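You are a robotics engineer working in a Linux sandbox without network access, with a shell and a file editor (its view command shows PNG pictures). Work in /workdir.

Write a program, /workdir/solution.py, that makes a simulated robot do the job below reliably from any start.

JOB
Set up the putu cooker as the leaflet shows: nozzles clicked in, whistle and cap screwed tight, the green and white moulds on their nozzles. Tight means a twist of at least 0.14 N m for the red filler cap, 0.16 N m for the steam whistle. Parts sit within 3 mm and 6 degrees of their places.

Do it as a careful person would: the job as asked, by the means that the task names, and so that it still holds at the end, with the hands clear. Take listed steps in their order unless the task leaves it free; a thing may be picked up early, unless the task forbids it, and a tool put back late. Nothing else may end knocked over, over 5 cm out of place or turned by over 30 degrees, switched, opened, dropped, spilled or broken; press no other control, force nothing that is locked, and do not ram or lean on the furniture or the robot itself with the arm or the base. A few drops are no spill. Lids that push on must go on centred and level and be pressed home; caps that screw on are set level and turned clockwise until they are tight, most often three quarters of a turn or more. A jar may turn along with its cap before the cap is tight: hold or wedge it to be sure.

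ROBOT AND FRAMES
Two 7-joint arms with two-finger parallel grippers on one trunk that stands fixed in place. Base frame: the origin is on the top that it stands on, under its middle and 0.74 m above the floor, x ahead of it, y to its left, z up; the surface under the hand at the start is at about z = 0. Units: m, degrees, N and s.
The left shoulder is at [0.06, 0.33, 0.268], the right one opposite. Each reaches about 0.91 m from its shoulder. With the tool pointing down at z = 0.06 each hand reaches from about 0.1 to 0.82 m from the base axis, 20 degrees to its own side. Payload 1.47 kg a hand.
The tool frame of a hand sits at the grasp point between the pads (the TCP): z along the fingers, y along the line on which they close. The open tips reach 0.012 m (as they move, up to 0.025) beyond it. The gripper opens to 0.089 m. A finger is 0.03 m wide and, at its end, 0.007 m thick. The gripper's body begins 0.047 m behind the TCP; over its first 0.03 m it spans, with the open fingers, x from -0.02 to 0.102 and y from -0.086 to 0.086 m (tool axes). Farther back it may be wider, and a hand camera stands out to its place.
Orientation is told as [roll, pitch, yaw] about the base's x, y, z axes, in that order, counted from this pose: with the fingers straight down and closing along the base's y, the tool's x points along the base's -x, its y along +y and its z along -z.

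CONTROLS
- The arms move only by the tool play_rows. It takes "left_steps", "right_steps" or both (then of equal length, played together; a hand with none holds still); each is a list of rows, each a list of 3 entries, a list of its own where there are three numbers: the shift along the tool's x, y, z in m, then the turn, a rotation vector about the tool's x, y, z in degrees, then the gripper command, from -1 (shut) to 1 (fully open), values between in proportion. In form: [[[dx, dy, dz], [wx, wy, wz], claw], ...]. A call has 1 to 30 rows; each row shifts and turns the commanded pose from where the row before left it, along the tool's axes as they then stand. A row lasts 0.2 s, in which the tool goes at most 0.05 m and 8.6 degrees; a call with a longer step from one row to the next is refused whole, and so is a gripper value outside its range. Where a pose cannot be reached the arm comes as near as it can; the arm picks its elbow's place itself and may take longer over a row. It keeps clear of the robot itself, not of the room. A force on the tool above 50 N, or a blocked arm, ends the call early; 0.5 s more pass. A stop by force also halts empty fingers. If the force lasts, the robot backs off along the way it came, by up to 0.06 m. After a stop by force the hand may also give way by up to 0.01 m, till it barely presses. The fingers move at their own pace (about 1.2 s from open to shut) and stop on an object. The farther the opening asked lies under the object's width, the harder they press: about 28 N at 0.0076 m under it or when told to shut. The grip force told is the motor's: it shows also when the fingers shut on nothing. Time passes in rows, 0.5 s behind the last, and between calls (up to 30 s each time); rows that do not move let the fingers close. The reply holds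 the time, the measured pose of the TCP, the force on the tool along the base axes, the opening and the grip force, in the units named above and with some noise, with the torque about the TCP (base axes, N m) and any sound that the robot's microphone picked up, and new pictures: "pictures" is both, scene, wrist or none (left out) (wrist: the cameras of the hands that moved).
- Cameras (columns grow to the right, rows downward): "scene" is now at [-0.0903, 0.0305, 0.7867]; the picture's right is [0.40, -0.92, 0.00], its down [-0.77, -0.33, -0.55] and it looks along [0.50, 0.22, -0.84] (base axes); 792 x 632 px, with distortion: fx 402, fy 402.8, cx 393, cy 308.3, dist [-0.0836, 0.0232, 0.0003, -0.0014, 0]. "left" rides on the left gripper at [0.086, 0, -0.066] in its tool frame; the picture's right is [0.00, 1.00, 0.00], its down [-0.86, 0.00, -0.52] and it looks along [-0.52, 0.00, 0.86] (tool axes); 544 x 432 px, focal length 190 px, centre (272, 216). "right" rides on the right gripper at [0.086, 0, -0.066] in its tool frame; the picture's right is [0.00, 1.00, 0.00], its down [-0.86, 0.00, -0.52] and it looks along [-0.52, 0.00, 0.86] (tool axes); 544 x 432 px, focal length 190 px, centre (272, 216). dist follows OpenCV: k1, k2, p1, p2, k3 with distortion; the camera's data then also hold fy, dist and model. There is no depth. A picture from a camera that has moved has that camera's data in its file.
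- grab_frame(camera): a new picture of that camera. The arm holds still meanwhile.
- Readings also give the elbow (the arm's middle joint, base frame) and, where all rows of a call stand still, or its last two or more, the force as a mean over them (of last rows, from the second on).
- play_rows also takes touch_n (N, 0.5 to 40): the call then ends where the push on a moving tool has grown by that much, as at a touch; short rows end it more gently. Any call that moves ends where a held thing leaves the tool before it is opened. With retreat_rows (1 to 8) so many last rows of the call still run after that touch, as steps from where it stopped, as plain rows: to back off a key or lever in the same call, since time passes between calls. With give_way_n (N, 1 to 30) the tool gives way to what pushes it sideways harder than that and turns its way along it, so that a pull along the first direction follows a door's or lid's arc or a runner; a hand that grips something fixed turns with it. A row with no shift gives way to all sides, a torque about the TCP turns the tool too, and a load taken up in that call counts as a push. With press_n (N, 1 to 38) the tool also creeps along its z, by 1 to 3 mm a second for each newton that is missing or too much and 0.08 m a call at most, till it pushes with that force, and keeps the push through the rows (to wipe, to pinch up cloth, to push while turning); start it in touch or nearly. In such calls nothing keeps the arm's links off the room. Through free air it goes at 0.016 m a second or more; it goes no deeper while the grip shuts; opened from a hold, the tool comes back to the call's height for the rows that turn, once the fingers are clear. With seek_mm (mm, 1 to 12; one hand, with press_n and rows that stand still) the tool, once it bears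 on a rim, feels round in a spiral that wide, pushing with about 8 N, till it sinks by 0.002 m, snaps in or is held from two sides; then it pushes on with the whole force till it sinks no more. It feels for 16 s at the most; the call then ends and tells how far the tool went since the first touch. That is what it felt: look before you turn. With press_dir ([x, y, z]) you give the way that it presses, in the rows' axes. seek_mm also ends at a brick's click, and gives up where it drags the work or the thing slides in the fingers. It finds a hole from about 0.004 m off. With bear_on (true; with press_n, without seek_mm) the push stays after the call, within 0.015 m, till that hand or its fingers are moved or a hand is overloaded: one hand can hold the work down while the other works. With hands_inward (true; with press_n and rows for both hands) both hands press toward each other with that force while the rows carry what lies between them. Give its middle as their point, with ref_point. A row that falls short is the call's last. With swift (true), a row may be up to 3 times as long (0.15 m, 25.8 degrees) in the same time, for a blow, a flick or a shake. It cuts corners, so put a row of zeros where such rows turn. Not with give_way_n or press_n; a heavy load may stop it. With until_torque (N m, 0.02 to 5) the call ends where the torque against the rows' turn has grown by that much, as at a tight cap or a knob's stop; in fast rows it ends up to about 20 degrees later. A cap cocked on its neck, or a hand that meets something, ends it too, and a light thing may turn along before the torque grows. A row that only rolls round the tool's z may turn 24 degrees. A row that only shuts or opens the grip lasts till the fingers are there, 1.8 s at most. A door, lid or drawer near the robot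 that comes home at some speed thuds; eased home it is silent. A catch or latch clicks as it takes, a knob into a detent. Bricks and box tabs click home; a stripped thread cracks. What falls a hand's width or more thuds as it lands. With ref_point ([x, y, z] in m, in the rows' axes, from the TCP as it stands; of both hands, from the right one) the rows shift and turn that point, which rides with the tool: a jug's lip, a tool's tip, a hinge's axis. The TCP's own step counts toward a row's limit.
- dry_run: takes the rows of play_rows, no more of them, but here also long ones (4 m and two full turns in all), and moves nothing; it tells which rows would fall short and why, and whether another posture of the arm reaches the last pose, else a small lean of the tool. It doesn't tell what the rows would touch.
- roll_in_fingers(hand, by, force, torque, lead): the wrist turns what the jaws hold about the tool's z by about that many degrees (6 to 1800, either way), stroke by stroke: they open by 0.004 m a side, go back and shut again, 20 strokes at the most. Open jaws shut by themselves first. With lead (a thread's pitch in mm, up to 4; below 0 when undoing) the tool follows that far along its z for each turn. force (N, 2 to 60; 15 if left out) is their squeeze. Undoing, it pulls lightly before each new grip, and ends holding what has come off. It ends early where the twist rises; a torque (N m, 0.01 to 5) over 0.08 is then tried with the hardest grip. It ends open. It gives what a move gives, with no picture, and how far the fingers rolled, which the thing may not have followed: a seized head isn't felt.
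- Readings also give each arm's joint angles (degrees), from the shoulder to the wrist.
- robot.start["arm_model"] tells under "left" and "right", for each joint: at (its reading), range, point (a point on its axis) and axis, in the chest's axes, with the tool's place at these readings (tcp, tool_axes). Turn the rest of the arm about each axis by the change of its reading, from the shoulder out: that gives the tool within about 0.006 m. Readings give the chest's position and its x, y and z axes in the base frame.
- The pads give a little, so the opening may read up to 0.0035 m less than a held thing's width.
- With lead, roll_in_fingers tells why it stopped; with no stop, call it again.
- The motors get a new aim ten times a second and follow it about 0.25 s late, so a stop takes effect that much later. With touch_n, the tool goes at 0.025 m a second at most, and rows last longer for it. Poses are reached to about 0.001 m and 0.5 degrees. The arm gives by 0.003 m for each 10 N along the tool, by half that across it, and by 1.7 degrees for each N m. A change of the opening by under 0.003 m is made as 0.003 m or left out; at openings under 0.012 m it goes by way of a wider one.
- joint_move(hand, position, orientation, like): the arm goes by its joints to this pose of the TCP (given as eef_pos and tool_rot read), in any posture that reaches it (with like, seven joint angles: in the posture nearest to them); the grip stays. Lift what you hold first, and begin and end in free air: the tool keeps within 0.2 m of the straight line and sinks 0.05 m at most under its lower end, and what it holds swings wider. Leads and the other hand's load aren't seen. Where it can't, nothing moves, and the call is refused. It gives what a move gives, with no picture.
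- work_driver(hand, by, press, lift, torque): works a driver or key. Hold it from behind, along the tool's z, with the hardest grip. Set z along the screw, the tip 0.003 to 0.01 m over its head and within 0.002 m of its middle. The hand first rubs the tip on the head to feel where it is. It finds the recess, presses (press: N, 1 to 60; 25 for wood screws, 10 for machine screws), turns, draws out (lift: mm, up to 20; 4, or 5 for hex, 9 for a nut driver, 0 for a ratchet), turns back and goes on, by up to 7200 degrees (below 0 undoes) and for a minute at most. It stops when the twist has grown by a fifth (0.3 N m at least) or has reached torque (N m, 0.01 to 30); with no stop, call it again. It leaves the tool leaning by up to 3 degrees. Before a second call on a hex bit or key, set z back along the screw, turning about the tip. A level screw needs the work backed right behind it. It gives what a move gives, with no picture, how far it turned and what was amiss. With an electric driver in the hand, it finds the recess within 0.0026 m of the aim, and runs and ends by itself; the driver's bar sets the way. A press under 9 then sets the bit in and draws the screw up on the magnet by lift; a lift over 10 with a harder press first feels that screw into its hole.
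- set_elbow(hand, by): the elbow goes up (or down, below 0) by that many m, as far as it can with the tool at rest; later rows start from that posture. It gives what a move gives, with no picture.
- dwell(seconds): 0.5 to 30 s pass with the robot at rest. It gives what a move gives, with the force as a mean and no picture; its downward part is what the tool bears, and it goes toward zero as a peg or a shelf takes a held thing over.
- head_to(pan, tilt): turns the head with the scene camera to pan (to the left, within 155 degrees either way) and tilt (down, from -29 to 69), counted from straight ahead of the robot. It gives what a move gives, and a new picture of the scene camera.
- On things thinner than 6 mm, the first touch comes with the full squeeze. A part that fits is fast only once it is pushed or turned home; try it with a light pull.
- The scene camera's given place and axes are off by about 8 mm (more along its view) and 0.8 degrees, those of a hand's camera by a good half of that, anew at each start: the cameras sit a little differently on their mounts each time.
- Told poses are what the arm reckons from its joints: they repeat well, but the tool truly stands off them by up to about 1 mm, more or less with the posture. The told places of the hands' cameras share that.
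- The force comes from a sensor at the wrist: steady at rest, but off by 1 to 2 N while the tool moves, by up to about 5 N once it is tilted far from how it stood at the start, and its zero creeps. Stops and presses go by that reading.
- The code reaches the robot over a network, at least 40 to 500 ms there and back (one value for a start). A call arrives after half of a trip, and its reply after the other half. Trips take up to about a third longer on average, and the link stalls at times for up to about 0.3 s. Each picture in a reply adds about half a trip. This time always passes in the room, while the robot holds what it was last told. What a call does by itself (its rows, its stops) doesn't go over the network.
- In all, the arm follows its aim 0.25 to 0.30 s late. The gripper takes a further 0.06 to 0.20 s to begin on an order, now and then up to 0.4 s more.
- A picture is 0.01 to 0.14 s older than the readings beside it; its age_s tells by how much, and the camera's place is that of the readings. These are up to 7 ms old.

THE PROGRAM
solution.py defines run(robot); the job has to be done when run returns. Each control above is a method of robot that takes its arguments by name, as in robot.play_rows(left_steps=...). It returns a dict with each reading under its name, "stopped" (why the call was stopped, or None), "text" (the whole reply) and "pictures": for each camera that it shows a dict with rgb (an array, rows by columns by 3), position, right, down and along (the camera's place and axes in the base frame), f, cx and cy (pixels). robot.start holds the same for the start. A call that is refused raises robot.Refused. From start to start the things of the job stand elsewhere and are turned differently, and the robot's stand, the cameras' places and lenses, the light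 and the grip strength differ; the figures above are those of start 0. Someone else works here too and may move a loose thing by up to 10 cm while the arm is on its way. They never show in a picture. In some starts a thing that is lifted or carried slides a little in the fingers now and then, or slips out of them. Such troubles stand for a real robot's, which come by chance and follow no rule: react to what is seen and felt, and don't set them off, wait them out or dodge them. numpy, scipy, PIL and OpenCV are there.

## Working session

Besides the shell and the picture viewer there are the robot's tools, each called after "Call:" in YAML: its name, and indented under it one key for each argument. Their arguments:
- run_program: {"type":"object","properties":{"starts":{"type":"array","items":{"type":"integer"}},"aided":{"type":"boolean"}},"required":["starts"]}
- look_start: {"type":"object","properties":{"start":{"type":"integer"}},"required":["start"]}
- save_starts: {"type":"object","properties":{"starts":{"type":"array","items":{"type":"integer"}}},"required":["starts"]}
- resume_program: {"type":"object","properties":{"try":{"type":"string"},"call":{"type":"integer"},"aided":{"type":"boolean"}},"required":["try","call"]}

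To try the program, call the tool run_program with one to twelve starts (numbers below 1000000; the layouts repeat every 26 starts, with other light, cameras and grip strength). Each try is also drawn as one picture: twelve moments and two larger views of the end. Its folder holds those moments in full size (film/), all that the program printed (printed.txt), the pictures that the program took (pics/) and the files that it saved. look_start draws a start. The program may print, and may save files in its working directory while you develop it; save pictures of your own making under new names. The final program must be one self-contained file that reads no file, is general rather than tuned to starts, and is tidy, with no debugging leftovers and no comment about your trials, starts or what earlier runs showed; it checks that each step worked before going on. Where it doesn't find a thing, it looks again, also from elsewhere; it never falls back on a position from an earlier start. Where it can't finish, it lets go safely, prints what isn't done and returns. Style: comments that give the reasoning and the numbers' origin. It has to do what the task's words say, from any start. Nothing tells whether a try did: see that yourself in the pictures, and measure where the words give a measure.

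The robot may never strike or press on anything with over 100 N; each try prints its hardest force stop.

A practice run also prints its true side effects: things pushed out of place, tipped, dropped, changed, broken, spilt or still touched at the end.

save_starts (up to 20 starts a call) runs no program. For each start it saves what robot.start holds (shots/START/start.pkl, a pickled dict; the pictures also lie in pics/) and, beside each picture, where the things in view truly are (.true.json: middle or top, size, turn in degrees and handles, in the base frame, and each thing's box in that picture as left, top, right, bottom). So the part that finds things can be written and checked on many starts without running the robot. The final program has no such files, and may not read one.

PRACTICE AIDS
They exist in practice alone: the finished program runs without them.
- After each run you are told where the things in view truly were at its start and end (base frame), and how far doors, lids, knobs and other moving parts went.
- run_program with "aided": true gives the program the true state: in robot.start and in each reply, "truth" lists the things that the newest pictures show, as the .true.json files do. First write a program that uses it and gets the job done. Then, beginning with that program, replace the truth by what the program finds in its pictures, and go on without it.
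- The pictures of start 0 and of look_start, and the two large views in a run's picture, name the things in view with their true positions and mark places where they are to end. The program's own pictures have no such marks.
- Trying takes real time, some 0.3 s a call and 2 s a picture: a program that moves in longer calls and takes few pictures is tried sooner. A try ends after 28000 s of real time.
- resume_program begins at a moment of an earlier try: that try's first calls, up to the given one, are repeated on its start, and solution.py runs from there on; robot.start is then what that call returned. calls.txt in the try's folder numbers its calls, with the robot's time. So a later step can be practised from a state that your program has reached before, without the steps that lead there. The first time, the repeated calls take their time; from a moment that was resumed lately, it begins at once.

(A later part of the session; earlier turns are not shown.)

```bash
cd /workdir && cat src/b_vision.py src/c_boiler.py
```

```text
# ---------------------------------------------------------------- pictures

def sample(image, uv):
    return map_coordinates(image, [uv[..., 1], uv[..., 0]], order=1, mode="nearest")


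def ramp(value, low, high):
    return np.clip((value - low) / (high - low), 0, 1).astype(np.float32)


def fill_hull(mask, uv):
    """Paint the convex hull of these pixel places, to a sixteenth of a pixel."""
    corners = np.round(np.clip(uv, -2000, 3000) * 16).astype(np.int32)
    cv2.fillConvexPoly(mask, cv2.convexHull(corners), 1, shift=4)


def grown(mask, pixels):
    return cv2.dilate(mask, cv2.getStructuringElement(cv2.MORPH_ELLIPSE, (2 * pixels + 1,) * 2))


def white_balanced(rgb):
    """Take out the colour cast: the top and the boiler, which fill most of a picture, are grey."""
    log = np.log(rgb[::4, ::4] + 6).reshape(-1, 3)
    chroma = (log[:, [0, 2]] - log[:, [1]])[log.mean(1) > math.log(55)]
    cast = np.array([.03, -.04])
    for radius in (.2, .12, .08, .06):
        near = chroma[np.linalg.norm(chroma - cast, axis=1) < radius]
        if len(near) > 50:
            cast = np.median(near, axis=0)
    return rgb * np.exp([-cast[0], 0, -cast[1]]).astype(np.float32)


class View:
    """A picture as a pinhole view, with maps (0 to 1) of the colours that matter."""

    def __init__(self, picture, mount, tool, width):
        self.focal = np.array([picture["f"], picture.get("fy", picture["f"])])
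        self.middle = np.array([picture["cx"], picture["cy"]])
        rgb = picture["rgb"]
        axes = np.column_stack([picture["right"], picture["down"], picture["along"]])
        self.told = Pose(np.asarray(picture["position"], float), Rotation.from_matrix(axes).as_matrix())
        self.mount(mount)
        self.tool = tool
        self.shape = rgb.shape[:2]
        self.rgb = white_balanced(cv2.GaussianBlur(rgb.astype(np.float32), (0, 0), .7))
        self.grey = self.rgb.mean(2)
        r, g, b = cv2.split(self.rgb)
        # Brass and bamboo lack blue far more than wood does. Brightness counts only up to a
        # middle grey, so that the pale highlights on brass still pass.
        yellow = (g - b - .5 * np.abs(r - g)) / (np.minimum(g, 120) + 10)
        self.brass = ramp(yellow, .16, .30) * ramp((r - g) / (g + 10), -.08, 0)
        self.bamboo = ramp(yellow, .09, .17) * ramp((r - g) / (g + 10), -.05, .03)
        self.red = ramp((r - g - np.abs(g - b)) / (r + 10), .18, .42)
        self.green = ramp((g - r) / (g + 10), .05, .2) * ramp((g - b) / (g + 10), .15, .3)
        self.wood = ramp((r - b) / (r + 10), .17, .27) * (1 - ramp(yellow, .14, .22)) * (1 - self.red)
        self.hidden = self._gripper_mask(width)

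    def mount(self, error):
        """Correct the told pose by a shift and a small turn (rad), both in the camera's axes."""
        self.camera = self.told @ Pose(error[:3], Rotation.from_rotvec(error[3:]).as_matrix())

    def _gripper_mask(self, width):
        mask = np.zeros(self.shape, np.uint8)
        palm = lattice([-.02, .022], [-.086, .086], [-.075, -.045])
        for block in finger_blocks(width) + [palm]:
            fill_hull(mask, self.project(self.tool.apply(block)))
        return grown(mask, 4)

    def colour(self, kind):
        return {"cap": self.red, "mould": self.bamboo}.get(kind, self.brass)

    def project(self, points):
        local = (points - self.camera.p) @ self.camera.R
        return local[..., :2] / np.maximum(local[..., 2:], .005) * self.focal + self.middle

    def on_level(self, uv, z):
        """Where the ray through a pixel meets the level z, or None if it runs too flat."""
        ray = unit(self.camera.R @ np.append((uv - self.middle) / self.focal, 1))
        return self.camera.p + ray * (z - self.camera.p[2]) / ray[2] if ray[2] < -.25 else None

    def scale(self, point):
        """Pixels to a metre at this point."""
        return self.focal[0] / max((point - self.camera.p) @ self.camera.R[:, 2], .005)

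    def inside(self, uv, margin=3):
        return ((uv >= margin) & (uv <= np.array(self.shape[::-1]) - 1 - margin)).all(-1)

    def shows(self, points, hidden=None):
        uv = self.project(points)
        return self.inside(uv) & (sample(self.hidden if hidden is None else hidden, uv) == 0)

    def silhouette(self, part, corner=np.zeros(2), shape=None, zoom=1):
        """The part's mask, in the whole picture or in a window from corner on."""
        mask = np.zeros(shape or self.shape, np.uint8)
        rings = (self.project(part.rings(32)) - corner) * zoom
        for lower, upper in zip(rings, rings[1:]):
            fill_hull(mask, np.vstack([lower, upper]))
        return mask

    def window(self, part, margin):
        """Corner and shape of the box of pixels round a part."""
        uv = np.clip(self.project(part.rings(12)).reshape(-1, 2), -150, np.array(self.shape[::-1]) + 150)
        corner = np.floor(uv.min(0) - margin).astype(int)
        return corner, tuple((np.ceil(uv.max(0) + margin).astype(int) - corner)[::-1])

    def cover(self, parts, blocks=()):
        """What is hidden, with these parts and convex blocks (by their corners) as well."""
        mask = np.zeros(self.shape, np.uint8)
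        for part in parts:
            mask |= self.silhouette(part)
        for block in blocks:
            if ((block - self.camera.p) @ self.camera.R[:, 2]).min() > .01:
                fill_hull(mask, self.project(block))
        return grown(mask, 2) | self.hidden

    def rectified(self, image, xs, ys, z):
        """The image as seen on a grid of the level z (rows along x), and where it is known."""
        points = lattice(xs, ys, [z]).reshape(len(xs), len(ys), 3)
        return sample(image, self.project(points)), self.shows(points)


def cut(image, corner, shape, outside):
    """A window of an image that may reach over its border."""
    shift = np.array([[1., 0, -corner[0]], [0, 1., -corner[1]]])
    return cv2.warpAffine(image, shift, shape[::-1], flags=cv2.INTER_NEAREST, borderValue=outside)


# ---------------------------------------------------------------- outlines

@dataclass
class Edges:
    """Points of a model, and the lines in a view on which they were seen."""
    view: View
    points: np.ndarray
    seen: np.ndarray
    normal: np.ndarray

    def misfit(self, motion=None):
        points = self.points if motion is None else motion.apply(self.points)
        return ((self.view.project(points) - self.seen) * self.normal).sum(1)


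def across(view, points, tangents):
    """Pixel places of points on a curve, and the curve's unit normals in the picture."""
    uv = view.project(points)
    along = unit(view.project(points + 1e-4 * tangents) - uv)
    return uv, along[:, ::-1] * [1, -1]


def outline(part, view):
    """Points on the part's outline, their pixel places and their outward normals."""
    eye = part.pose.inverse().apply(view.camera.p)
    step = max(.0012, 2 / view.scale(part.centre))
    points, tangents = [], []
    for radius, height in part.profile:
        ring = circle(radius, height, max(10, int(6.3 * radius / step)))
        points.append(ring)
        tangents.append(np.cross(UP, ring) / radius)
    for (r0, h0), (r1, h1) in zip(part.profile, part.profile[1:]):
        if h1 - h0 < .003:
            continue
        # A cone's two limbs lie where its tangent plane passes through the eye.
        cosine = (r0 - (r0 - r1) / (h1 - h0) * (eye[2] - h0)) / (math.hypot(*eye[:2]) + 1e-9)
        for side in (-1, 1) if abs(cosine) < 1 else ():
            a = math.atan2(eye[1], eye[0]) + side * math.acos(cosine)
            ends = np.array([[r * math.cos(a), r * math.sin(a), h] for r, h in ((r0, h0), (r1, h1))])
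            limb = np.linspace(*ends, int((h1 - h0) / step) + 3)[1:-1]
            points.append(limb)
            tangents.append(np.tile(unit(ends[1] - ends[0]), (len(limb), 1)))
    points = part.pose.apply(np.vstack(points))
    uv, normal = across(view, points, np.vstack(tangents) @ part.pose.R.T)
    corner, shape = view.window(part, 5)
    mask = view.silhouette(part, corner, (3 * shape[0], 3 * shape[1]), zoom=3)
    covered = [sample(mask, (uv + k * normal - corner) * 3).astype(int) for k in (-.8, .8, -3, 3)]
    flip = covered[1] > covered[0]
    keep = (covered[0] != covered[1]) & (np.where(flip, covered[2], covered[3]) == 0)
    return points[keep], uv[keep], np.where(flip[:, None], -normal, normal)[keep]


def search_lines(uv, normal, reach):
    """Places along each normal, a quarter pixel apart."""
    return uv[:, None] + np.arange(-reach, reach + .01, .25)[None, :, None] * normal[:, None]


def peaks(lines, strength, floor):
    """The strongest place on each line, between the samples, and whether it is a clear one."""
    rows, best = np.arange(len(lines)), strength.argmax(1)
    k = np.clip(best, 1, strength.shape[1] - 2)
    before, at, after = strength[rows, k - 1], strength[rows, k], strength[rows, k + 1]
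    shift = np.clip(.5 * (before - after) / np.minimum(before - 2 * at + after, -1e-9), -1, 1)
    return lines[rows, k] + shift[:, None] * (lines[:, 1] - lines[:, 0]), (best == k) & (at > floor)


def colour_edges(view, colour, points, uv, normal, reach, hidden):
    """Where the colour ends along each normal; the steepest change in RGB pins the place."""
    keep = view.inside(uv) & (sample(hidden, uv) == 0)
    points, uv, normal = points[keep], uv[keep], normal[keep]
    lines, n = search_lines(uv, normal, reach), normal[:, None]
    drop = sum(sample(colour, lines - k * n) - sample(colour, lines + k * n) for k in (1.5, 2.5)) / 2
    steep = np.sqrt(sum((sample(view.rgb[..., c], lines + .6 * n) - sample(view.rgb[..., c], lines - .6 * n)) ** 2
                        for c in range(3)))
    seen, clear = peaks(lines, ramp(drop, .25, .8) * steep, 2)
    clear &= sample(hidden, seen + 2 * normal) == 0
    return Edges(view, points[clear], seen[clear], normal[clear])


def level_circle(view, centre, radius, axes=np.eye(3)):
    """Points of a circle, their pixel places and their outward normals."""
    ring = circle(radius, 0, 32)
    points = centre + ring @ axes.T
    uv, normal = across(view, points, np.cross(UP, ring) / radius @ axes.T)
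    return points, uv, normal * np.sign(((uv - view.project(centre)) * normal).sum(1))[:, None]


def rim_edges(view, centre, radius, reach, hidden):
    """Where the rim of a dark, level opening shows as a step in brightness."""
    points, uv, normal = level_circle(view, centre, radius)
    keep = view.inside(uv) & (sample(hidden, uv) == 0)
    points, uv, normal = points[keep], uv[keep], normal[keep]
    lines, n = search_lines(uv, normal, reach), normal[:, None]
    rise = sample(view.grey, lines + .6 * n) - sample(view.grey, lines - .6 * n)
    seen, clear = peaks(lines, rise, 5)
    return Edges(view, points[clear], seen[clear], normal[clear])


def top_disc(part, view):
    """The rim of a nozzle's black opening or a mould's dough, if the top faces the camera.

    The normals point inwards, that is, out of the part's colour.
    """
    if part.kind not in TOP_DISC or unit(view.camera.p - part.top) @ part.axis < .45:
        return None
    if TOP_DISC[part.kind] * view.scale(part.top) < 2.5:
        return None
    points, uv, normal = level_circle(view, part.top, TOP_DISC[part.kind], part.pose.R)
    return points, uv, -normal


def part_edges(part, view, reach, hidden):
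    curves = [outline(part, view), top_disc(part, view)]
    return [colour_edges(view, view.colour(part.kind), *curve, reach, hidden) for curve in curves if curve]


def robust_fit(residuals, size, scale):
    return least_squares(residuals, np.zeros(size), loss="cauchy", f_scale=scale, x_scale=1e-3, max_nfev=12).x


def fit_part(part, views, hidden, reaches=(5, 3, 2, 2), axes=np.eye(3), slack=(.02,) * 3 + (30,) * 3):
    """Move a part till its outline lies on the edges in all views.

    slack tells how far it is expected to shift along and turn about the axes;
    0 holds it. A move of that size weighs as much as a misfit of five pixels.
    """
    first, slack = part, np.array(slack, float) * np.repeat([1, math.pi / 180], 3)
    free = np.flatnonzero(slack)
    total = np.zeros(len(free))

    def motion(x):
        full = np.zeros(6)
        full[free] = x
        R = Rotation.from_rotvec(axes @ full[3:]).as_matrix()
        return Pose(first.centre + axes @ full[:3] - R @ first.centre, R)

    for reach in reaches:
        edges = [e for view, mask in zip(views, hidden) for e in part_edges(part, view, reach, mask)]
        if sum(len(e.points) for e in edges) < 12:
            break
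        back = motion(total).inverse()

        def residuals(x):
            step = motion(total + x) @ back
            prior = np.repeat((total + x) / slack[free], 25)
            return np.concatenate([e.misfit(step) for e in edges] + [prior])

        total = total + robust_fit(residuals, len(free), reach / 3)
        part = first.moved(motion(total))
    return part


def agreement(part, view, hidden):
    """The share of the part's outline (and top disc) on which a view shows an edge of its colour.

    None if the view shows too little of it. Edges may lie 1.2 pixels or 0.9 mm off.
    """
    tolerance = max(1.2, .0009 * view.scale(part.centre))
    shown = borne_out = total = 0
    for points, uv, normal in filter(None, (outline(part, view), top_disc(part, view))):
        keep = view.inside(uv) & (sample(hidden, uv) == 0) & (sample(hidden, uv + 3 * normal) == 0)
        edges = colour_edges(view, view.colour(part.kind), points[keep], uv[keep], normal[keep],
                             tolerance + 1, hidden)
        borne_out += ramp(np.abs(edges.misfit()), tolerance + .5, tolerance - .5).sum()
        shown, total = shown + keep.sum(), total + len(uv)
    return float(borne_out / shown) if shown >= max(12, .35 * total) else None


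def support(part, views, hidden):
    """The agreement over the views that show the part, with weight on the worst, and their number."""
    scores = [s for s in (agreement(part, v, h) for v, h in zip(views, hidden)) if s is not None]
    return ((np.mean(scores) + min(scores)) / 2 if scores else 0.), len(scores)


# The tilts in which each part rests on a flat surface or against an edge.
REST_TILTS = {"cap": (0, 28, 60, 90), "whistle": (0, 75, 97, 115), "nozzle": (0, 35, 65, 95, 123),
              "mould": (0, 90)}


def match_part(kind, views, hidden, near, reach, levels):
    """The best match for a part with its middle within reach of near, at one of these heights.

    For each axis the outline is slid over every view at once; the best few are then fitted.
    Returns the part and its support.
    """
    steps = np.arange(-reach, reach + 1e-6, .002)
    centres = lattice(near[0] + steps, near[1] + steps, levels)
    middle = centres.mean(0)
    maps = []
    for view, mask in zip(views, hidden):
        shifts = view.project(centres) - view.project(middle)
        evidence = (2 * view.colour(kind) - 1) * (mask == 0)
        maps.append((view, evidence.astype(np.float32), shifts, int(min(np.abs(shifts).max(), 120)) + 2))
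    ranked = []
    for tilt in REST_TILTS[kind]:
        for azimuth in np.linspace(0, 360, max(1, round(18 * math.sin(math.radians(tilt)))), endpoint=False):
            guess = Part(kind, middle, UP).centred(middle, direction(tilt, azimuth))
            total = np.zeros(len(centres))
            for view, evidence, shifts, pad in maps:
                corner, shape = view.window(guess, 4)
                mask = view.silhouette(guess, corner, shape)
                field = cut(evidence, corner - pad, (shape[0] + 2 * pad, shape[1] + 2 * pad), 0)
                scores = cv2.matchTemplate(field, mask.astype(np.float32), cv2.TM_CCORR)
                total += sample(scores, shifts + pad) / view.scale(middle) ** 2
            ranked.append((total.max(), guess.centred(centres[total.argmax()], guess.axis)))
    ranked.sort(key=lambda entry: -entry[0])
    tried = []
    for _, guess in ranked:
        if len(tried) < 3 and all(angle_between(guess.axis, other.axis) > 30 for other in tried):
            tried.append(guess)
    fits = [fit_part(guess, views, hidden) for guess in tried]
    return max(((part, support(part, views, hidden)[0]) for part in fits), key=lambda entry: entry[1])


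# ---------------------------------------------------------------- finding the boiler

CELL = .002     # the grid on which pictures are laid flat


def grid_about(centre, reach):
    """The grid's x and y values within reach (one number, or one for each) of a place."""
    return [c + np.arange(-r, r + 1e-6, CELL) for c, r in zip(centre, np.broadcast_to(reach, 2))]


def ring_mean(image, inner, outer):
    """The mean between two radii round each cell of the grid."""
    steps = np.arange(-round(outer / CELL), round(outer / CELL) + 1) * CELL
    radius = np.hypot(*np.meshgrid(steps, steps))
    kernel = ((radius >= inner) & (radius <= outer)).astype(np.float32)
    return cv2.filter2D(image, -1, kernel / kernel.sum())


def mark_map(view, mark, xs, ys):
    """How much each place looks like this fitting or part seen from above: 0 to 1, a third where unseen."""
    if mark.kind in ("socket", "neck"):
        grey, known = view.rectified(view.grey, xs, ys, mark.top[2])
        radii = (.004, .007, .016) if mark.kind == "socket" else (.009, .014, .024)
        darkness = 1 - ring_mean(grey, 0, radii[0]) / (ring_mean(grey, *radii[1:]) + 8)
        likeness = ramp(darkness, .05, .7)
    else:
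        colour, known = view.rectified(view.colour(mark.kind), xs, ys, mark.centre[2])
        radius = np.median(mark.profile[:, 0])
        likeness = ramp(ring_mean(colour, 0, radius) - 2 * ring_mean(colour, 3 * radius, 4 * radius), 0, 1)
    return np.where(known, np.sqrt(likeness), 1 / 3).astype(np.float32)


def marks_of(fitted):
    """The topmost thing at each of the lid's six places."""
    return list({tuple(part.foot[:2]): part for part in FITTINGS + fitted}.values())


def spot_boiler(view, fitted, centre, reach, yaws):
    """Slide and turn the pattern of the lid's six marks over the flattened view: the best pose and its score."""
    xs, ys = grid_about(centre, np.add(reach, .09))
    marks = marks_of(fitted)
    maps = {kind: mark_map(view, mark, xs, ys) for kind, mark in {mark.kind: mark for mark in marks}.items()}
    # A camera that is not yet calibrated misjudges the pattern's size by a cell or two.
    maps = {kind: (likeness + grown(likeness, 1) + grown(likeness, 2)) / 3 for kind, likeness in maps.items()}
    rim, best = round(.09 / CELL), (-1, None)
    for yaw in yaws:
        total = 0
        for mark in marks:
            i, j = np.round(turn(UP, yaw) @ mark.foot / CELL).astype(int)[:2] + rim
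            total = total + maps[mark.kind][i:i + len(xs) - 2 * rim, j:j + len(ys) - 2 * rim]
        i, j = np.unravel_index(total.argmax(), total.shape)
        if total[i, j] > best[0]:
            best = total[i, j], flat_pose(xs[i + rim], ys[j + rim], yaw)
    return best[1], float(best[0]) / len(marks)


def spot_again(view, boiler, fitted, reach):
    """The same within reach and 15 degrees of an earlier pose."""
    return spot_boiler(view, fitted, boiler.p, reach, boiler.yaw + np.arange(-15, 16, 1.5))


def boiler_guesses(views, fitted):
    """Each view's best pose for the boiler; those that the other views bear out come first."""
    guesses = [spot_boiler(view, fitted, view.tool.p, .35, np.arange(0, 360, 3))[0] for view in views]
    guesses.sort(key=lambda guess: -sum(spot_again(view, guess, fitted, .012)[1] for view in views))
    return [guess for k, guess in enumerate(guesses)
            if all(np.linalg.norm(guess.apply(STUD + (0,)) - other.apply(STUD + (0,))) > .03 for other in guesses[:k])]


def mark_centres(view, boiler, fitted):
    """Where each mark shows best within 8 mm of its place, as a pair of crossed edges."""
    edges = []
    for mark in (mark.moved(boiler) for mark in marks_of(fitted)):
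        xs, ys = grid_about(mark.foot, .04)
        likeness = mark_map(view, mark, xs, ys).ravel()
        places = lattice(xs, ys, [(mark.top if mark.kind in ("socket", "neck") else mark.centre)[2]])
        likeness[np.linalg.norm(places - places.mean(0), axis=1) > .0081] = 0
        if likeness.max() > .55:
            seen = view.project(places[likeness > .9 * likeness.max()].mean(0))
            edges.append(Edges(view, np.tile(places.mean(0), (2, 1)), np.tile(seen, (2, 1)), np.eye(2)))
    return edges


def boiler_edges(view, boiler, fitted, reach, in_hand):
    """The edges of the six marks in a view: the dark bores and neck, or the outlines of what covers them."""
    marks = [mark.moved(boiler) for mark in marks_of(fitted)]
    edges = []
    for mark in marks:
        nearer = [other for other in marks if other is not mark and other.kind in SEAT_Z]
        hidden = view.cover(nearer + in_hand)
        if mark.kind in ("socket", "neck"):
            # Seen at more than 50 degrees, a bore shows mostly its shiny wall.
            if mark.kind == "neck" or angle_between(unit(view.camera.p - mark.top), UP) < 50:
                edges.append(rim_edges(view, mark.top, TOP_DISC[mark.kind], reach, hidden))
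        elif view.shows(mark.top[None])[0]:
            edges += part_edges(mark, view, reach, hidden)
    return edges


def marks_that_fit(view, boiler, fitted, in_hand):
    """How many marks show with twelve edge points or more within 1.2 pixels of their places."""
    return sum((np.abs(e.misfit()) < 1.2).sum() >= 12 for e in boiler_edges(view, boiler, fitted, 2.5, in_hand))


def nudged(boiler, x):
    """The boiler's pose after a shift by x[0], x[1] and a turn that moves its far marks by x[2]."""
    return boiler @ flat_pose(x[0], x[1], math.degrees(x[2] / .08))


def fit_boiler(view, boiler, fitted, in_hand=()):
    """The boiler's pose from one view, beginning within a few millimetres, and the number of marks that fit."""
    for reach in (5, 3, 2, 1.5):
        edges, back = boiler_edges(view, boiler, fitted, reach, list(in_hand)), boiler.inverse()
        boiler = nudged(boiler, robust_fit(
            lambda x: np.concatenate([e.misfit(nudged(boiler, x) @ back) for e in edges] + [x / .002]), 3, reach / 3))
    return boiler, marks_that_fit(view, boiler, fitted, list(in_hand))


def track_boiler(view, boiler, fitted, in_hand=()):
    """The boiler's pose from one view, if it is still within 25 mm and 15 degrees of the last one; else None."""
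    spotted, _ = spot_again(view, boiler, fitted, .025)
    pose, count = max((fit_boiler(view, guess, fitted, in_hand) for guess in (boiler, spotted)), key=lambda fit: fit[1])
    return pose if count >= 3 else None


def calibrate(views, boiler, fitted):
    """How the camera sits on its mount, and the boiler's pose, from views of it from several sides.

    A wrong mount shifts the boiler in a way that turns with the hand, so the two can be told apart;
    the known size of the pattern gives the camera's height. None if under three views bear it out.
    """
    mount = np.zeros(6)
    for view in views:
        view.mount(mount)
    poses = [spot_again(view, boiler, fitted, .03)[0] for view in views]
    for reach in (None, None, 4, 3, 2, 1.5, 1.5):
        edges = [(e, pose.inverse()) for view, pose in zip(views, poses) for e in
                 (boiler_edges(view, pose, fitted, reach, []) if reach else mark_centres(view, pose, fitted))]

        def residuals(x):
            for view in views:
                view.mount(mount + x[3:])
            pose = nudged(boiler, x)
            # The mount is told to be off by about 3 mm and 0.005 rad in each axis.
            prior = (mount + x[3:]) / np.repeat([.003, .005], 3)
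            return np.concatenate([e.misfit(pose @ back) for e, back in edges] + [np.repeat(prior / 4, 16)])

        x = robust_fit(residuals, 9, reach / 3 if reach else 4)
        residuals(x)
        mount, boiler = mount + x[3:], nudged(boiler, x)
        poses = [boiler] * len(views)
    good = sum(marks_that_fit(view, boiler, fitted, []) >= 3 for view in views)
    return (mount, boiler) if good >= 3 else None
```

```bash
cd /workdir && cat dbg.py dev.py ed.py build.py mont.py; ls; ls runs
```

```text
# ---- development only
import time as _t, pickle as _pk, traceback as _tb
np.set_printoptions(precision=4,suppress=True,linewidth=200)
_NAMES={'cap':'red filler cap','whistle':'steam whistle','nozzle':'steam nozzle','mould':'bamboo'}
_T={'truth':None,'n':0,'pics':0}
class _Spy:
    def __init__(s,r): s._r=r
    def __getattr__(s,k):
        v=getattr(s._r,k)
        if k in('start','Refused'): return v
        def f(*a,**kw):
            _T['n']+=1
            try: d=v(*a,**kw)
            except s._r.Refused as e: P('   REFUSED',k,e,np.round(kw.get('like',0)),'from',_T['job'].arm.joints.round());raise
            if k=='grab_frame': _T['pics']+=1
            if 'truth' in d and k=='grab_frame': _T['truth']=d['truth']
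            if 'time_s' in d: _T['t']=d['time_s']
            if d.get('heard'): P('   heard',d['heard'],k)
            if d.get('stopped') and not kw.get('touch_n') : P('   stopped',k,d['stopped'])
            elif d.get('stopped') and 'as much as was asked' not in d['stopped']: P('   stopped*',k,d['stopped'])
            return d
        return f
_LOG=open('log.txt','w')
def P(*a): print(f"[{_T['n']} p{_T['pics']} {_T.get('t',0):.0f}s]",*a,file=_LOG,flush=True)
def _err(p):
    T=[t for t in _T['truth'] or [] if _NAMES[p.kind] in t['name']]
    if not T: return ''
    t=min(T,key=lambda t:np.linalg.norm(p.centre-t['centre']));return f"err{((p.centre-t['centre'])*1e3).round(1)} tilt {p.tilt:.1f}/{t['tilt']}"
def _berr(b):
    T=[t for t in _T['truth'] or [] if 'boiler' in t['name']]
    return f"B{b.p[:2]} {b.yaw:.2f}"+(f" err{((b.p-T[0]['centre'])[:2]*1e3).round(1)}" if T else '')
def _wrap(cls,name,after):
    o=getattr(cls,name)
    def f(s,*a,**k):
        r=o(s,*a,**k);after(s,r,*a,**k);return r
    setattr(cls,name,f)
_wrap(Job,'survey',lambda s,r:P('survey',_berr(s.room.boiler),'back',round(s.room.back,3),[(p.name,p.centre.round(3).tolist(),round(p.tilt)) for p in s.room.loose]))
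_wrap(Job,'calibrate',lambda s,r:P('calibrate',s.arm.hand,r,s.arm.mount))
_wrap(Job,'find',lambda s,r,st:P('found',r[0].name,r[0].centre,round(r[0].tilt),_err(r[0])))
_wrap(Job,'close_on',lambda s,r,p,g,pose:P(' closed',s.arm.hand,'w',s.arm.width,'pitch',round(g.pitch),'lean',round(angle_between(-pose.R[:,2],UP)),_err(p),s.arm.joints.round()))
def _sight(s,r,*a):
    h=s.arm.held;g=s.grip.held
    P(' sight',a,r,'dfoot',((h.foot-g.foot)*1e3).round(1),'dpitch',round(replace(s.grip,held=h).pitch-s.grip.pitch,1),_err(h.moved(s.arm.pose)),_berr(s.room.boiler))
_wrap(Job,'sight',_sight)
def _carry(s,r,t,step,**k):
    if k: P('  touch',k['touch_n'],r,'foot',round(s.foot_z(),4),s.arm.force)
_wrap(Job,'carry',_carry)
_wrap(Job,'put_down',lambda s,r,st:P(' relayed',s.room.loose[-1].centre,round(s.room.loose[-1].tilt)))
_wrap(Job,'inspect',lambda s,r,st:P(' inspect',st.name,round(r,4),_err(s.room.fitted[-1].moved(s.room.boiler)),_berr(s.room.boiler)))
_wrap(Job,'search',lambda s,r,w:P(' searched',[(p.name,p.centre.round(3).tolist(),round(p.tilt)) for p in s.room.loose]))
_V=[]
def _pp(p): return None if p is None else (p.kind,p.foot,p.axis,p.dough)
def _po(p): return None if p is None else (p.p,p.R)
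def _view(s,r):
    room=_T['job'].room
    _V.append(dict(n=_T['n'],k=_T['pics'],hand=s.hand,pose=_po(s.pose),w=s.width,mount=s.mount,held=_pp(s.held),boiler=_po(room.boiler),board=_po(room.board),back=room.back,
        loose=[_pp(p) for p in room.loose],fitted=[_pp(p) for p in room.fitted],truth=_T['truth'],by=[f.name for f in _tb.extract_stack()[-7:-2] if f.name!='f']))
_wrap(Arm,'view',_view)
_wrap(Job,'__init__',lambda s,r,robot:_T.update(job=s))
_R=[]
def _roll(s,r,**k):
    _R.append(s.reply.get('fingers rolled'))
    if s.stopped: P(' rolled',_R,s.pose.p,s.stopped,s.reply[s.hand+'_wrist_torque']);_R.clear()
_wrap(Arm,'roll',_roll)
_adv=Job.advance
def _advance(s,st):
    try: return _adv(s,st)
    except Setback as e: P('SETBACK',st.name,e,'@',[f.name for f in _tb.extract_tb(e.__traceback__)][2:]);raise
Job.advance=_advance
_run=run
def run(robot):
    t=_t.process_time()
    try:
        _run(_Spy(robot))
        for v in _V[-2:]:
            if v['truth']: P('final',[(t['name'][-11:],t['tilt'],t['foot_top_z'][0]) for t in v['truth'] if t['name'].startswith(('steam','red f','bamboo'))])
    finally: _pk.dump(_V,open('views.pkl','wb'));P('end cpu',round(_t.process_time()-t));print('calls',_T['n'],'pics',_T['pics'],'sim',_T.get('t'),'cpu',round(_t.process_time()-t))
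import pickle,json,glob,types,sys,time,cv2,numpy as np
from mont import mont
np.set_printoptions(precision=4,suppress=True,linewidth=170)
S=types.ModuleType('S');sys.modules['S']=S
exec(compile(''.join(open(f).read() for f in sorted(glob.glob('/workdir/src/*.py'))),'S','exec'),S.__dict__)
from scipy.spatial.transform import Rotation as Rot
def toolpose(d,h): return S.Pose(np.array(d[h+'_eef_pos']),Rot.from_euler('xyz',d[h+'_tool_rot'],degrees=True).as_matrix()@S.TOOL_DOWN)
def start(s): return pickle.load(open(f'/workdir/shots/{s}/start.pkl','rb'))
def truths(s):
    th={}
    for c in ['scene','left','right']:
        for t in json.load(open(f'/workdir/shots/{s}/pics/000_{c}.true.json'))['things']: th[(t['name'],tuple(t['centre']))]=t
    return list(th.values())
def bgr(v): return np.clip(v.rgb[:,:,::-1],0,255).astype(np.uint8).copy()
def overlay(v,parts,at=None,size=200,zoom=3,hid=None):
    im=cv2.resize(bgr(v),None,fx=zoom,fy=zoom,interpolation=cv2.INTER_CUBIC)
    for p in parts:
        m=v.silhouette(p,np.full(2,-(zoom-1)/2/zoom),im.shape[:2],zoom);cv2.drawContours(im,cv2.findContours(m,0,1)[0],-1,(255,255,0),1)
    m=cv2.resize(v.hidden if hid is None else hid,None,fx=zoom,fy=zoom,interpolation=0);cv2.drawContours(im,cv2.findContours(m,1,1)[0],-1,(255,0,255),1)
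    if at is None: return im
    c=(v.project(at)*zoom).astype(int);return S.cut(im,c-size//2,(size,size),0)
STARTS=[1,2,3,5,7,8,10,14]
def data(s): return pickle.load(open(f'/workdir/data/D{s}.pkl','rb'))
def view(d,m=np.zeros(6)): return S.View(d['pic'],m,S.Pose(d['p'],d['R']),d['w'])
def alltruth(D):
    th={}
    for d in D:
        for t in d['truth']: th[(t['name'],tuple(np.round(t['centre'],2)))]=t
    return list(th.values())
def one(D,n): return [t for t in alltruth(D) if t['name']==n][0]

def _part(t): return None if t is None else S.Part(*t)
def _pose(t): return None if t is None else S.Pose(*t)
def rundir(r): return glob.glob(f'/workdir/runs/{r}*')[0]
def runviews(r): return pickle.load(open(rundir(r)+'/views.pkl','rb'))
def rview(r,d):
    f=pics(r)[d['k']-1][:-4];j=json.load(open(f+'.json'))
    j['rgb']=cv2.imread(f+'.png')[:,:,::-1];return S.View(j,d['mount'],S.Pose(*d['pose']),d['w'])
def rroom(d):
    room=S.Room([np.array([.06,.33,.268]),np.array([.06,-.33,.268])]);room.boiler=_pose(d['boiler']);room.board=_pose(d['board']);room.back=d['back']
    room.loose=[_part(p) for p in d['loose']];room.fitted=[_part(p) for p in d['fitted']];return room
def pics(r): return sorted((f for f in glob.glob(rundir(r)+'/pics/*.png') if '/000_' not in f),key=lambda f:int(f.split('/')[-1].split('_')[0]))
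def sub(f,a,b):
    f='/workdir/src/'+f;s=open(f).read();assert s.count(a)==1,(f,s.count(a),a);open(f,'w').write(s.replace(a,b))
def block(f,start,end,new):
    f='/workdir/src/'+f;s=open(f).read();i=s.index(start);j=s.index(end,i) if end else len(s);open(f,'w').write(s[:i]+new+s[j:])
import glob,sys
src=''.join(open(f).read() for f in sorted(glob.glob('/workdir/src/*.py')))
for extra in sys.argv[1:]: src+='\n\n'+open(extra).read()
compile(src,'solution','exec');open('/workdir/solution.py','w').write(src);print(len(src.splitlines()),'lines')
import sys, cv2, numpy as np
def mont(files,out,cols=3,scale=1.0,labels=None):
    ims=[]
    for i,f in enumerate(files):
        im=cv2.imread(f) if isinstance(f,str) else f.copy()
        if scale!=1: im=cv2.resize(im,None,fx=scale,fy=scale,interpolation=cv2.INTER_AREA if scale<1 else cv2.INTER_CUBIC)
        l=labels[i] if labels else (f[-28:] if isinstance(f,str) else str(i))
        cv2.putText(im,l,(3,14),cv2.FONT_HERSHEY_SIMPLEX,0.45,(0,255,255),1)
        ims.append(im)
    H=max(i.shape[0] for i in ims);W=max(i.shape[1] for i in ims)
    rows=(len(ims)+cols-1)//cols
    o=np.zeros((rows*H,cols*W,3),np.uint8)
    for k,im in enumerate(ims):
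        o[k//cols*H:k//cols*H+im.shape[0],k%cols*W:k%cols*W+im.shape[1]]=im
    cv2.imwrite(out,o)
if __name__=='__main__':
    mont(sys.argv[4:],sys.argv[1],int(sys.argv[2]),float(sys.argv[3]))
build.py
col.py
data
dbg.py
dev.py
ed.py
geo1.py
geo2.py
geo3.py
lib0.py
m.png
mont.py
pics
runs
shots
solution.py
src
start0
t1.py
t10.py
t11.py
t12.py
t13.py
t14.py
t15.py
t2.py
t3.py
t4.py
t5.py
t6.py
t7.py
t8.py
t9.py
v
x1.py
x2.py
003_start0
004_start0
005_start0
006_start0
007_start0
008_start0
009_start1
009_start8
010_start1
010_start8
011_start10
011_start14
011_start2
011_start3
011_start5
011_start7
011_start8
012_start1
012_start8
```

```bash
cd /workdir && ls runs/012_start1 runs/012_start8 | head -30; cat runs/012_start8/log.txt 2>/dev/null | cut -c1-220 || cat runs/012_start8/printed.txt | cut -c1-220
```

```text
runs/012_start1:
calls.txt
film
film.png
log.txt
pics
printed.txt
solution.py

runs/012_start8:
calls.txt
film
film.png
log.txt
pics
printed.txt
solution.py
[25 p9 42s] calibrate left True [ 0.0016  0.003   0.0002 -0.0013  0.007   0.0028]
[34 p13 66s] survey B[0.2381 0.4787] -88.21 err[-0.9 -0.3] back 0.415 [('green mould', [0.216, 0.259, 0.043], 0), ('white mould', [0.295, 0.261, 0.044], 0), ('white mould', [0.298, 0.181, 0.042], 0), ('green mould', [0.2
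[44 p16 83s] found cap [0.1271 0.6544 0.018 ] 0 err[-0.9 -0.6 -1. ] tilt 0.0/0
[53 p17 103s]  closed left w 0.0356 pitch 10 lean 10 err[-1.  -0.6 -1. ] tilt 0.0/0 [-78.  -6.  -0. 166. -10.  11.  20.]
[60 p18 115s]  sight () False dfoot [-0.5 -0.  -0. ] dpitch 0.1 err[-0.1 -0.1  0.1] tilt 0.2/0 B[0.2381 0.4787] -88.21 err[-0.9 -0.3]
[70 p21 133s]  sight () False dfoot [-0.6 -0.   0.1] dpitch 0.3 err[ 0.1  0.2 -0.8] tilt 0.1/0 B[0.2381 0.4788] -88.22 err[-0.9 -0.2]
[72 p21 138s]    stopped* play_rows stopped in row 11 (left hand): the force on the tool changed by as much as was asked; the commanded pose now lies on the row's line, as far along as the tool got
[72 p21 138s]   touch 3 False foot 0.0933 [ 0.3 -0.2  0.7]
[80 p23 149s]  inspect cap 0.0929 err[-0.6 -0.6  0. ] tilt 0.0/0 B[0.2386 0.4785] -88.53 err[ 0.6 -0.5]
[86 p23 160s] SETBACK cap the robot refused a move: it found no way there; nothing moved @ ['screw_down', 'come_over', 'travel', '<genexpr>', 'swing']
[96 p25 176s]  inspect cap 0.0927 err[-0.6 -0.6 -0.1] tilt 0.0/0 B[0.2385 0.4784] -88.53 err[ 0.5 -0.6]
[102 p25 188s] SETBACK cap the robot refused a move: it found no way there; nothing moved @ ['screw_down', 'come_over', 'travel', '<genexpr>', 'swing']
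[112 p27 205s]  inspect cap 0.0927 err[-0.7 -0.5 -0.2] tilt 0.0/0 B[0.2384 0.4785] -88.53 err[ 0.4 -0.5]
[141 p28 342s]    stopped roll_in_fingers the twist at the wrist rose to the torque asked for
[141 p28 342s]  rolled [100.0, 100.0, 100.0, 100.0, 100.0, 100.0, 100.0, 100.0, 100.0, 0.0] [0.1993 0.4062 0.1102] the twist at the wrist rose to the torque asked for [0.05, 0.04, 0.0]
[153 p30 361s]  inspect cap 0.0853 err[ 0.  -0.8 -0.5] tilt 0.0/0 B[0.2374 0.4781] -88.72 err[ 0.4 -0.9]
[163 p33 378s] found whistle [0.2301 0.6935 0.021 ] 97 err[-0.9 -0.5 -0. ] tilt 96.8/96
[170 p34 393s]  closed left w 0.0156 pitch 70 lean 27 err[-0.9 -0.4 -0.2] tilt 96.9/96 [-69.  25.   1. 115.   6.  66.  10.]
[177 p35 405s]  sight () False dfoot [ 0.   0.1 -0. ] dpitch 0.2 err[-0.3  0.3  0.6] tilt 0.4/1 B[0.2374 0.4781] -88.72 err[ 0.4 -0.9]
[188 p38 423s]  sight () False dfoot [-0.1  0.1 -0.2] dpitch 0.2 err[-0.6  1.   0.7] tilt 0.0/0 B[0.2368 0.4785] -88.80 err[-0.2 -0.5]
[190 p38 427s]    stopped* play_rows stopped in row 10 (left hand): the force on the tool changed by as much as was asked; the commanded pose now lies on the row's line, as far along as the tool got
[190 p38 427s]   touch 3 False foot 0.1027 [ 0.1 -0.6 -1. ]
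[191 p38 430s]    stopped* play_rows stopped in row 11 (left hand): the force on the tool changed by as much as was asked; the commanded pose now lies on the row's line, as far along as the tool got
[191 p38 430s]   touch 5 False foot 0.0953 [ 0.2 -0.4  0.6]
[200 p40 443s]  inspect whistle 0.0961 err[-1.3 -0.2  1. ] tilt 0.0/0 B[0.2368 0.4787] -88.63 err[-1.2 -0.3]
[227 p41 586s]    stopped roll_in_fingers the twist at the wrist rose to the torque asked for
[227 p41 586s]  rolled [100.0, 100.0, 100.0, 100.0, 100.0, 100.0, 100.0, 100.0, 100.0, 100.0, 62.0] [0.2841 0.4078 0.1115] the twist at the wrist rose to the torque asked for [0.01, 0.08, 0.01]
[237 p43 601s]  inspect whistle 0.0922 err[-1.3 -0.2  1.1] tilt 0.0/0 B[0.2369 0.4787] -88.72 err[-1.1 -0.3]
[245 p46 616s] found nozzle [0.1772 0.785  0.0272] 36 err[-0.8  0.   0.2] tilt 36.3/35
[252 p47 631s]  closed left w 0.0228 pitch -10 lean 26 err[-0.9 -0.1  0.2] tilt 36.3/35 [-64.  12.  -9. 139. -61.  20. 104.]
[257 p48 639s]  sight () False dfoot [-0.8 -0.2 -0.1] dpitch -0.6 err[-0.7 -0.3  0. ] tilt 0.5/2 B[0.2369 0.4787] -88.72 err[-1.1 -0.3]
[266 p51 654s]  sight () False dfoot [-1.1 -0.3 -0.1] dpitch -0.8 err[-0.7 -0.5 -0.5] tilt 0.4/2 B[0.2368 0.4784] -88.90 err[-1.2 -0.6]
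[268 p51 658s]    stopped* play_rows stopped in row 11 (left hand): the force on the tool changed by as much as was asked; the commanded pose now lies on the row's line, as far along as the tool got
[268 p51 658s]   touch 3 False foot 0.0973 [-0.3  0.1 -0.3]
[269 p51 662s]    stopped* play_rows stopped in row 17 (left hand): the force on the tool changed by as much as was asked; the commanded pose now lies on the row's line, as far along as the tool got
[269 p51 662s]   touch 20 False foot 0.0905 [ 1.   2.2 -1.3]
[270 p51 667s]    stopped* play_rows stopped in row 18 (left hand): the force on the tool changed by as much as was asked; the commanded pose now lies on the row's line, as far along as the tool got
[270 p51 667s]   touch 30 False foot 0.0868 [-0.4  0.4  0. ]
[271 p51 671s]    stopped* play_rows stopped in row 15 (left hand): the force on the tool changed by as much as was asked; the commanded pose now lies on the row's line, as far along as the tool got
[271 p51 671s]   touch 39 False foot 0.0867 [-0.5 -0.6  0.8]
[279 p53 684s]  inspect nozzle 0.0922 err[-1. -2.  1.] tilt 0.0/5 B[0.2365 0.4782] -88.88 err[-1.5  0.2]
[285 p53 698s]  closed left w 0.0224 pitch 0 lean 0 err[-1. -2.  1.] tilt 0.0/5 [-47. -24.   1. 157.   0.  48. 134.]
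[286 p53 701s]    stopped* play_rows stopped in row 13 (left hand): the force on the tool changed by as much as was asked; the commanded pose now lies on the row's line, as far along as the tool got
[286 p53 701s]   touch 20 False foot 0.0906 [2.4 0.1 0. ]
[287 p53 705s]    heard snap play_rows
[287 p53 705s]    stopped* play_rows stopped in row 17 (left hand): the force on the tool changed by as much as was asked; the commanded pose now lies on the row's line, as far along as the tool got
[287 p53 705s]   touch 30 False foot 0.0868 [ 3.8 -0.2  0.4]
[294 p55 716s] SETBACK nozzle it doesn't stand on its station @ ['f', 'inspect']
[302 p58 731s] found nozzle [0.2758 0.5516 0.1066] 0 err[-1.2 -0.4  0.6] tilt 0.0/4
[310 p59 749s]  closed left w 0.0228 pitch 0 lean 0 err[-1.1 -0.3  0.5] tilt 0.0/4 [-44. -23.  -1. 157.  -0.  46. -75.]
[311 p59 751s]    heard pop play_rows
[313 p60 754s]  sight () False dfoot [-0.4 -0.3 -0. ] dpitch 0.2 err[-0.8 -0.1 -1. ] tilt 0.4/3 B[0.2364 0.48  ] -91.50 err[0.4 3. ]
[321 p63 768s]  sight () False dfoot [-0.5 -0.4  0.2] dpitch 0.9 err[-0.9 -0.1  0.2] tilt 0.7/3 B[0.2354 0.4765] -88.42 err[-0.6 -0.5]
[323 p63 772s]    stopped* play_rows stopped in row 11 (left hand): the force on the tool changed by as much as was asked; the commanded pose now lies on the row's line, as far along as the tool got
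[323 p63 772s]   touch 3 False foot 0.0971 [-2.7  1.4  0.9]
[324 p63 777s]    stopped* play_rows stopped in row 18 (left hand): the force on the tool changed by as much as was asked; the commanded pose now lies on the row's line, as far along as the tool got
[324 p63 777s]   touch 20 False foot 0.0885 [ 1.2  2.4 -2.3]
[325 p63 781s]    heard snap play_rows
[325 p63 781s]    stopped* play_rows stopped in row 17 (left hand): the force on the tool changed by as much as was asked; the commanded pose now lies on the row's line, as far along as the tool got
[325 p63 781s]   touch 30 False foot 0.0865 [-0.1  2.5 -0.1]
[333 p65 795s]  inspect nozzle 0.088 err[-1.1 -1.   0.8] tilt 0.0/4 B[0.235  0.4768] -88.31 err[-1.  -0.2]
[341 p68 808s] found nozzle [0.0344 0.7425 0.0183] 0 err[-0.6 -0.5 -0.7] tilt 0.0/0
[348 p69 823s]  closed left w 0.0232 pitch 0 lean 0 err[-0.6 -0.6 -0.7] tilt 0.0/0 [-84.  10. -10. 141.   4.  30.   9.]
[354 p70 832s]  sight () True dfoot [-0.2 -0.1 -0.1] dpitch -1.0 err[-1.2  0.2 -0.4] tilt 1.1/1 B[0.2353 0.4764] -88.50 err[-0.7 -0.6]
[356 p70 836s]    stopped* play_rows stopped in row 11 (left hand): the force on the tool changed by as much as was asked; the commanded pose now lies on the row's line, as far along as the tool got
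[356 p70 836s]   touch 3 False foot 0.0959 [ 0.6  0.1 -1. ]
[357 p70 840s]    stopped* play_rows stopped in row 16 (left hand): the force on the tool changed by as much as was asked; the commanded pose now lies on the row's line, as far along as the tool got
[357 p70 840s]   touch 20 False foot 0.0903 [0.3 0.3 0. ]
[358 p70 845s]    heard snap play_rows
[358 p70 845s]    stopped* play_rows stopped in row 19 (left hand): the force on the tool changed by as much as was asked; the commanded pose now lies on the row's line, as far along as the tool got
[358 p70 845s]   touch 30 False foot 0.0849 [0.3 0.  0.3]
[365 p72 856s]  inspect nozzle 0.0871 err[-0.7  0.1 -0.1] tilt 0.0/1 B[0.2354 0.4769] -88.36 err[-0.6 -0.1]
[386 p75 888s] found nozzle [0.3396 0.8602 0.0187] 0 err[-2.4 -0.8 -0.3] tilt 0.0/0
[399 p76 914s]  closed left w 0.0232 pitch 0 lean 0 err[-2.3 -0.9 -0.1] tilt 0.0/0 [-61.  38.  -1.  95.   1.  47. 117.]
[404 p77 920s]  sight () False dfoot [-1.3 -0.1  0.1] dpitch 0.1 err[-0.4  0.1  0.6] tilt 0.1/0 B[0.2354 0.4769] -88.36 err[-0.6 -0.1]
[412 p80 936s]  sight () False dfoot [-1.9 -0.3  0.4] dpitch 0.6 err[-0.9 -0.1  0.3] tilt 0.7/1 B[0.2354 0.4764] -88.52 err[-0.6 -0.6]
[414 p80 940s]    stopped* play_rows stopped in row 10 (left hand): the force on the tool changed by as much as was asked; the commanded pose now lies on the row's line, as far along as the tool got
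[414 p80 940s]   touch 3 False foot 0.098 [ 0.  -0.3  0. ]
[415 p80 944s]    stopped* play_rows stopped in row 15 (left hand): the force on the tool changed by as much as was asked; the commanded pose now lies on the row's line, as far along as the tool got
[415 p80 944s]   touch 20 False foot 0.0916 [-1.  -0.4  0.4]
[416 p80 949s]    heard snap play_rows
[416 p80 949s]    stopped* play_rows stopped in row 19 (left hand): the force on the tool changed by as much as was asked; the commanded pose now lies on the row's line, as far along as the tool got
[416 p80 949s]   touch 30 False foot 0.0858 [-0.8 -1.5 -0.3]
[423 p82 960s]  inspect nozzle 0.0876 err[-0.6 -1.   0.4] tilt 0.0/2 B[0.2351 0.4761] -88.57 err[-0.9 -0.9]
[432 p85 976s] found nozzle [0.089  0.913  0.0181] 0 err[-1.  -1.  -0.9] tilt 0.0/0
[438 p86 987s]  closed left w 0.0232 pitch 0 lean 0 err[-1.  -1.1 -1. ] tilt 0.0/0 [-84.  35.  -3. 100.   3.  44.  91.]
[443 p87 994s]  sight () True dfoot [-0.3  0.1 -0.1] dpitch -0.2 err[ 0.2 -0.3 -0. ] tilt 0.2/0 B[0.2352 0.476 ] -88.99 err[-0.8 -1. ]
[445 p87 998s]    stopped* play_rows stopped in row 11 (left hand): the force on the tool changed by as much as was asked; the commanded pose now lies on the row's line, as far along as the tool got
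[445 p87 998s]   touch 3 False foot 0.0967 [ 1.1 -0.6 -0.5]
[446 p87 1003s]    heard snap play_rows
[446 p87 1003s]    stopped* play_rows stopped in row 19 (left hand): the force on the tool changed by as much as was asked; the commanded pose now lies on the row's line, as far along as the tool got
[446 p87 1003s]   touch 20 False foot 0.0869 [ 0.1 -1.9  0.2]
[453 p89 1013s]  inspect nozzle 0.0871 err[-0.5  0.  -0.1] tilt 0.0/1 B[0.2355 0.476 ] -88.70 err[-0.5 -1. ]
[466 p92 1035s] found white mould [0.2963 0.2619 0.0408] 0 err[-0.7 -0.1 -1.2] tilt 0.0/0
[472 p93 1049s]  closed left w 0.0348 pitch 0 lean 0 err[-0.9 -0.2 -1.3] tilt 0.0/0 [ 14. -28.   2. 172.   2.  36. 150.]
[480 p94 1062s]  sight () False dfoot [-0.4 -0.1 -0.1] dpitch -0.4 err[-0.2  0.6 -1.4] tilt 0.3/0 B[0.2355 0.476 ] -88.70 err[-0.5 -1. ]
[488 p97 1076s]  sight () False dfoot [-0.9 -0.4  0.1] dpitch -0.1 err[-1.  -0.5 -1.2] tilt 0.4/1 B[0.2355 0.4765] -88.58 err[-0.5 -0.5]
[490 p97 1082s]    stopped* play_rows stopped in row 14 (left hand): the force on the tool changed by as much as was asked; the commanded pose now lies on the row's line, as far along as the tool got
[490 p97 1082s]   touch 3 False foot 0.1037 [ 0.  -0.6  0.3]
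[498 p99 1095s]  inspect white mould 0.104 err[-1.9 -0.8 -1.7] tilt 0.0/0 B[0.2347 0.4763] -88.72 err[-1.3 -0.7]
[507 p102 1110s] found green mould [0.2164 0.2588 0.0407] 0 err[-0.6 -0.2 -1.3] tilt 0.0/0
[514 p103 1125s]  closed left w 0.0348 pitch -10 lean 10 err[-0.4  0.1 -1.3] tilt 0.0/0 [ 28. -41.   0. 178.  -4.  53. -15.]
[520 p104 1134s]  sight () True dfoot [-0.4  0.1  0.5] dpitch 0.2 err[-0.8  0.7 -1.7] tilt 0.2/0 B[0.2356 0.4766] -88.43 err[-0.4 -0.4]
[522 p104 1139s]    stopped* play_rows stopped in row 14 (left hand): the force on the tool changed by as much as was asked; the commanded pose now lies on the row's line, as far along as the tool got
[522 p104 1139s]   touch 3 False foot 0.1031 [ 0.1 -0.2  0.2]
[530 p106 1152s]  inspect green mould 0.103 err[-1.2  0.4 -1.7] tilt 0.0/0 B[0.2359 0.4766] -88.84 err[-0.1 -0.4]
[538 p109 1165s] found green mould [0.2193 0.1793 0.0404] 0 err[-0.7  0.3 -1.6] tilt 0.0/0
[544 p110 1178s]  closed left w 0.036 pitch 0 lean 0 err[-0.7  0.3 -1.6] tilt 0.0/0 [  45.  -37.   -2.  177.   -2.   39. -135.]
[552 p111 1191s]  sight () True dfoot [ 0.5 -0.2 -0. ] dpitch -0.8 err[-1.  -0.4 -1.1] tilt 0.7/0 B[0.2358 0.4746] -88.78 err[-0.2 -2.4]
[554 p111 1197s]    stopped* play_rows stopped in row 14 (left hand): the force on the tool changed by as much as was asked; the commanded pose now lies on the row's line, as far along as the tool got
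[554 p111 1197s]   touch 3 False foot 0.1036 [-0.6 -1.   1. ]
[561 p113 1208s]  inspect green mould 0.1037 err[-0.2 -0.3 -1. ] tilt 0.0/0 B[0.2354 0.4757] -88.70 err[-0.6 -1.3]
[575 p116 1230s] found white mould [0.2992 0.182  0.0402] 0 err[-0.8  0.  -1.8] tilt 0.0/0
[587 p117 1254s]  closed left w 0.036 pitch 0 lean 0 err[-0.9 -0.  -1.8] tilt 0.0/0 [  34.  -19.   -2.  166.   -1.   33. -147.]
[594 p118 1267s]  sight () True dfoot [ 0.8 -0.2 -0.4] dpitch -0.9 err[-0.9 -0.3 -1.2] tilt 1.1/0 B[0.2365 0.4757] -88.26 err[ 0.5 -1.3]
[596 p118 1272s]    stopped* play_rows stopped in row 12 (left hand): the force on the tool changed by as much as was asked; the commanded pose now lies on the row's line, as far along as the tool got
[596 p118 1272s]   touch 3 False foot 0.1166 [ 0.3 -0.3 -0.2]
[597 p118 1276s]    stopped* play_rows stopped in row 17 (left hand): the force on the tool changed by as much as was asked; the commanded pose now lies on the row's line, as far along as the tool got
[597 p118 1276s]   touch 5 False foot 0.1033 [-0.4 -0.5  1. ]
[604 p120 1286s]  inspect white mould 0.1033 err[-1.1 -0.4 -1.4] tilt 0.0/1 B[0.2359 0.4755] -88.78 err[-0.1 -1.5]
[606 p120 1291s] end cpu 55
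```

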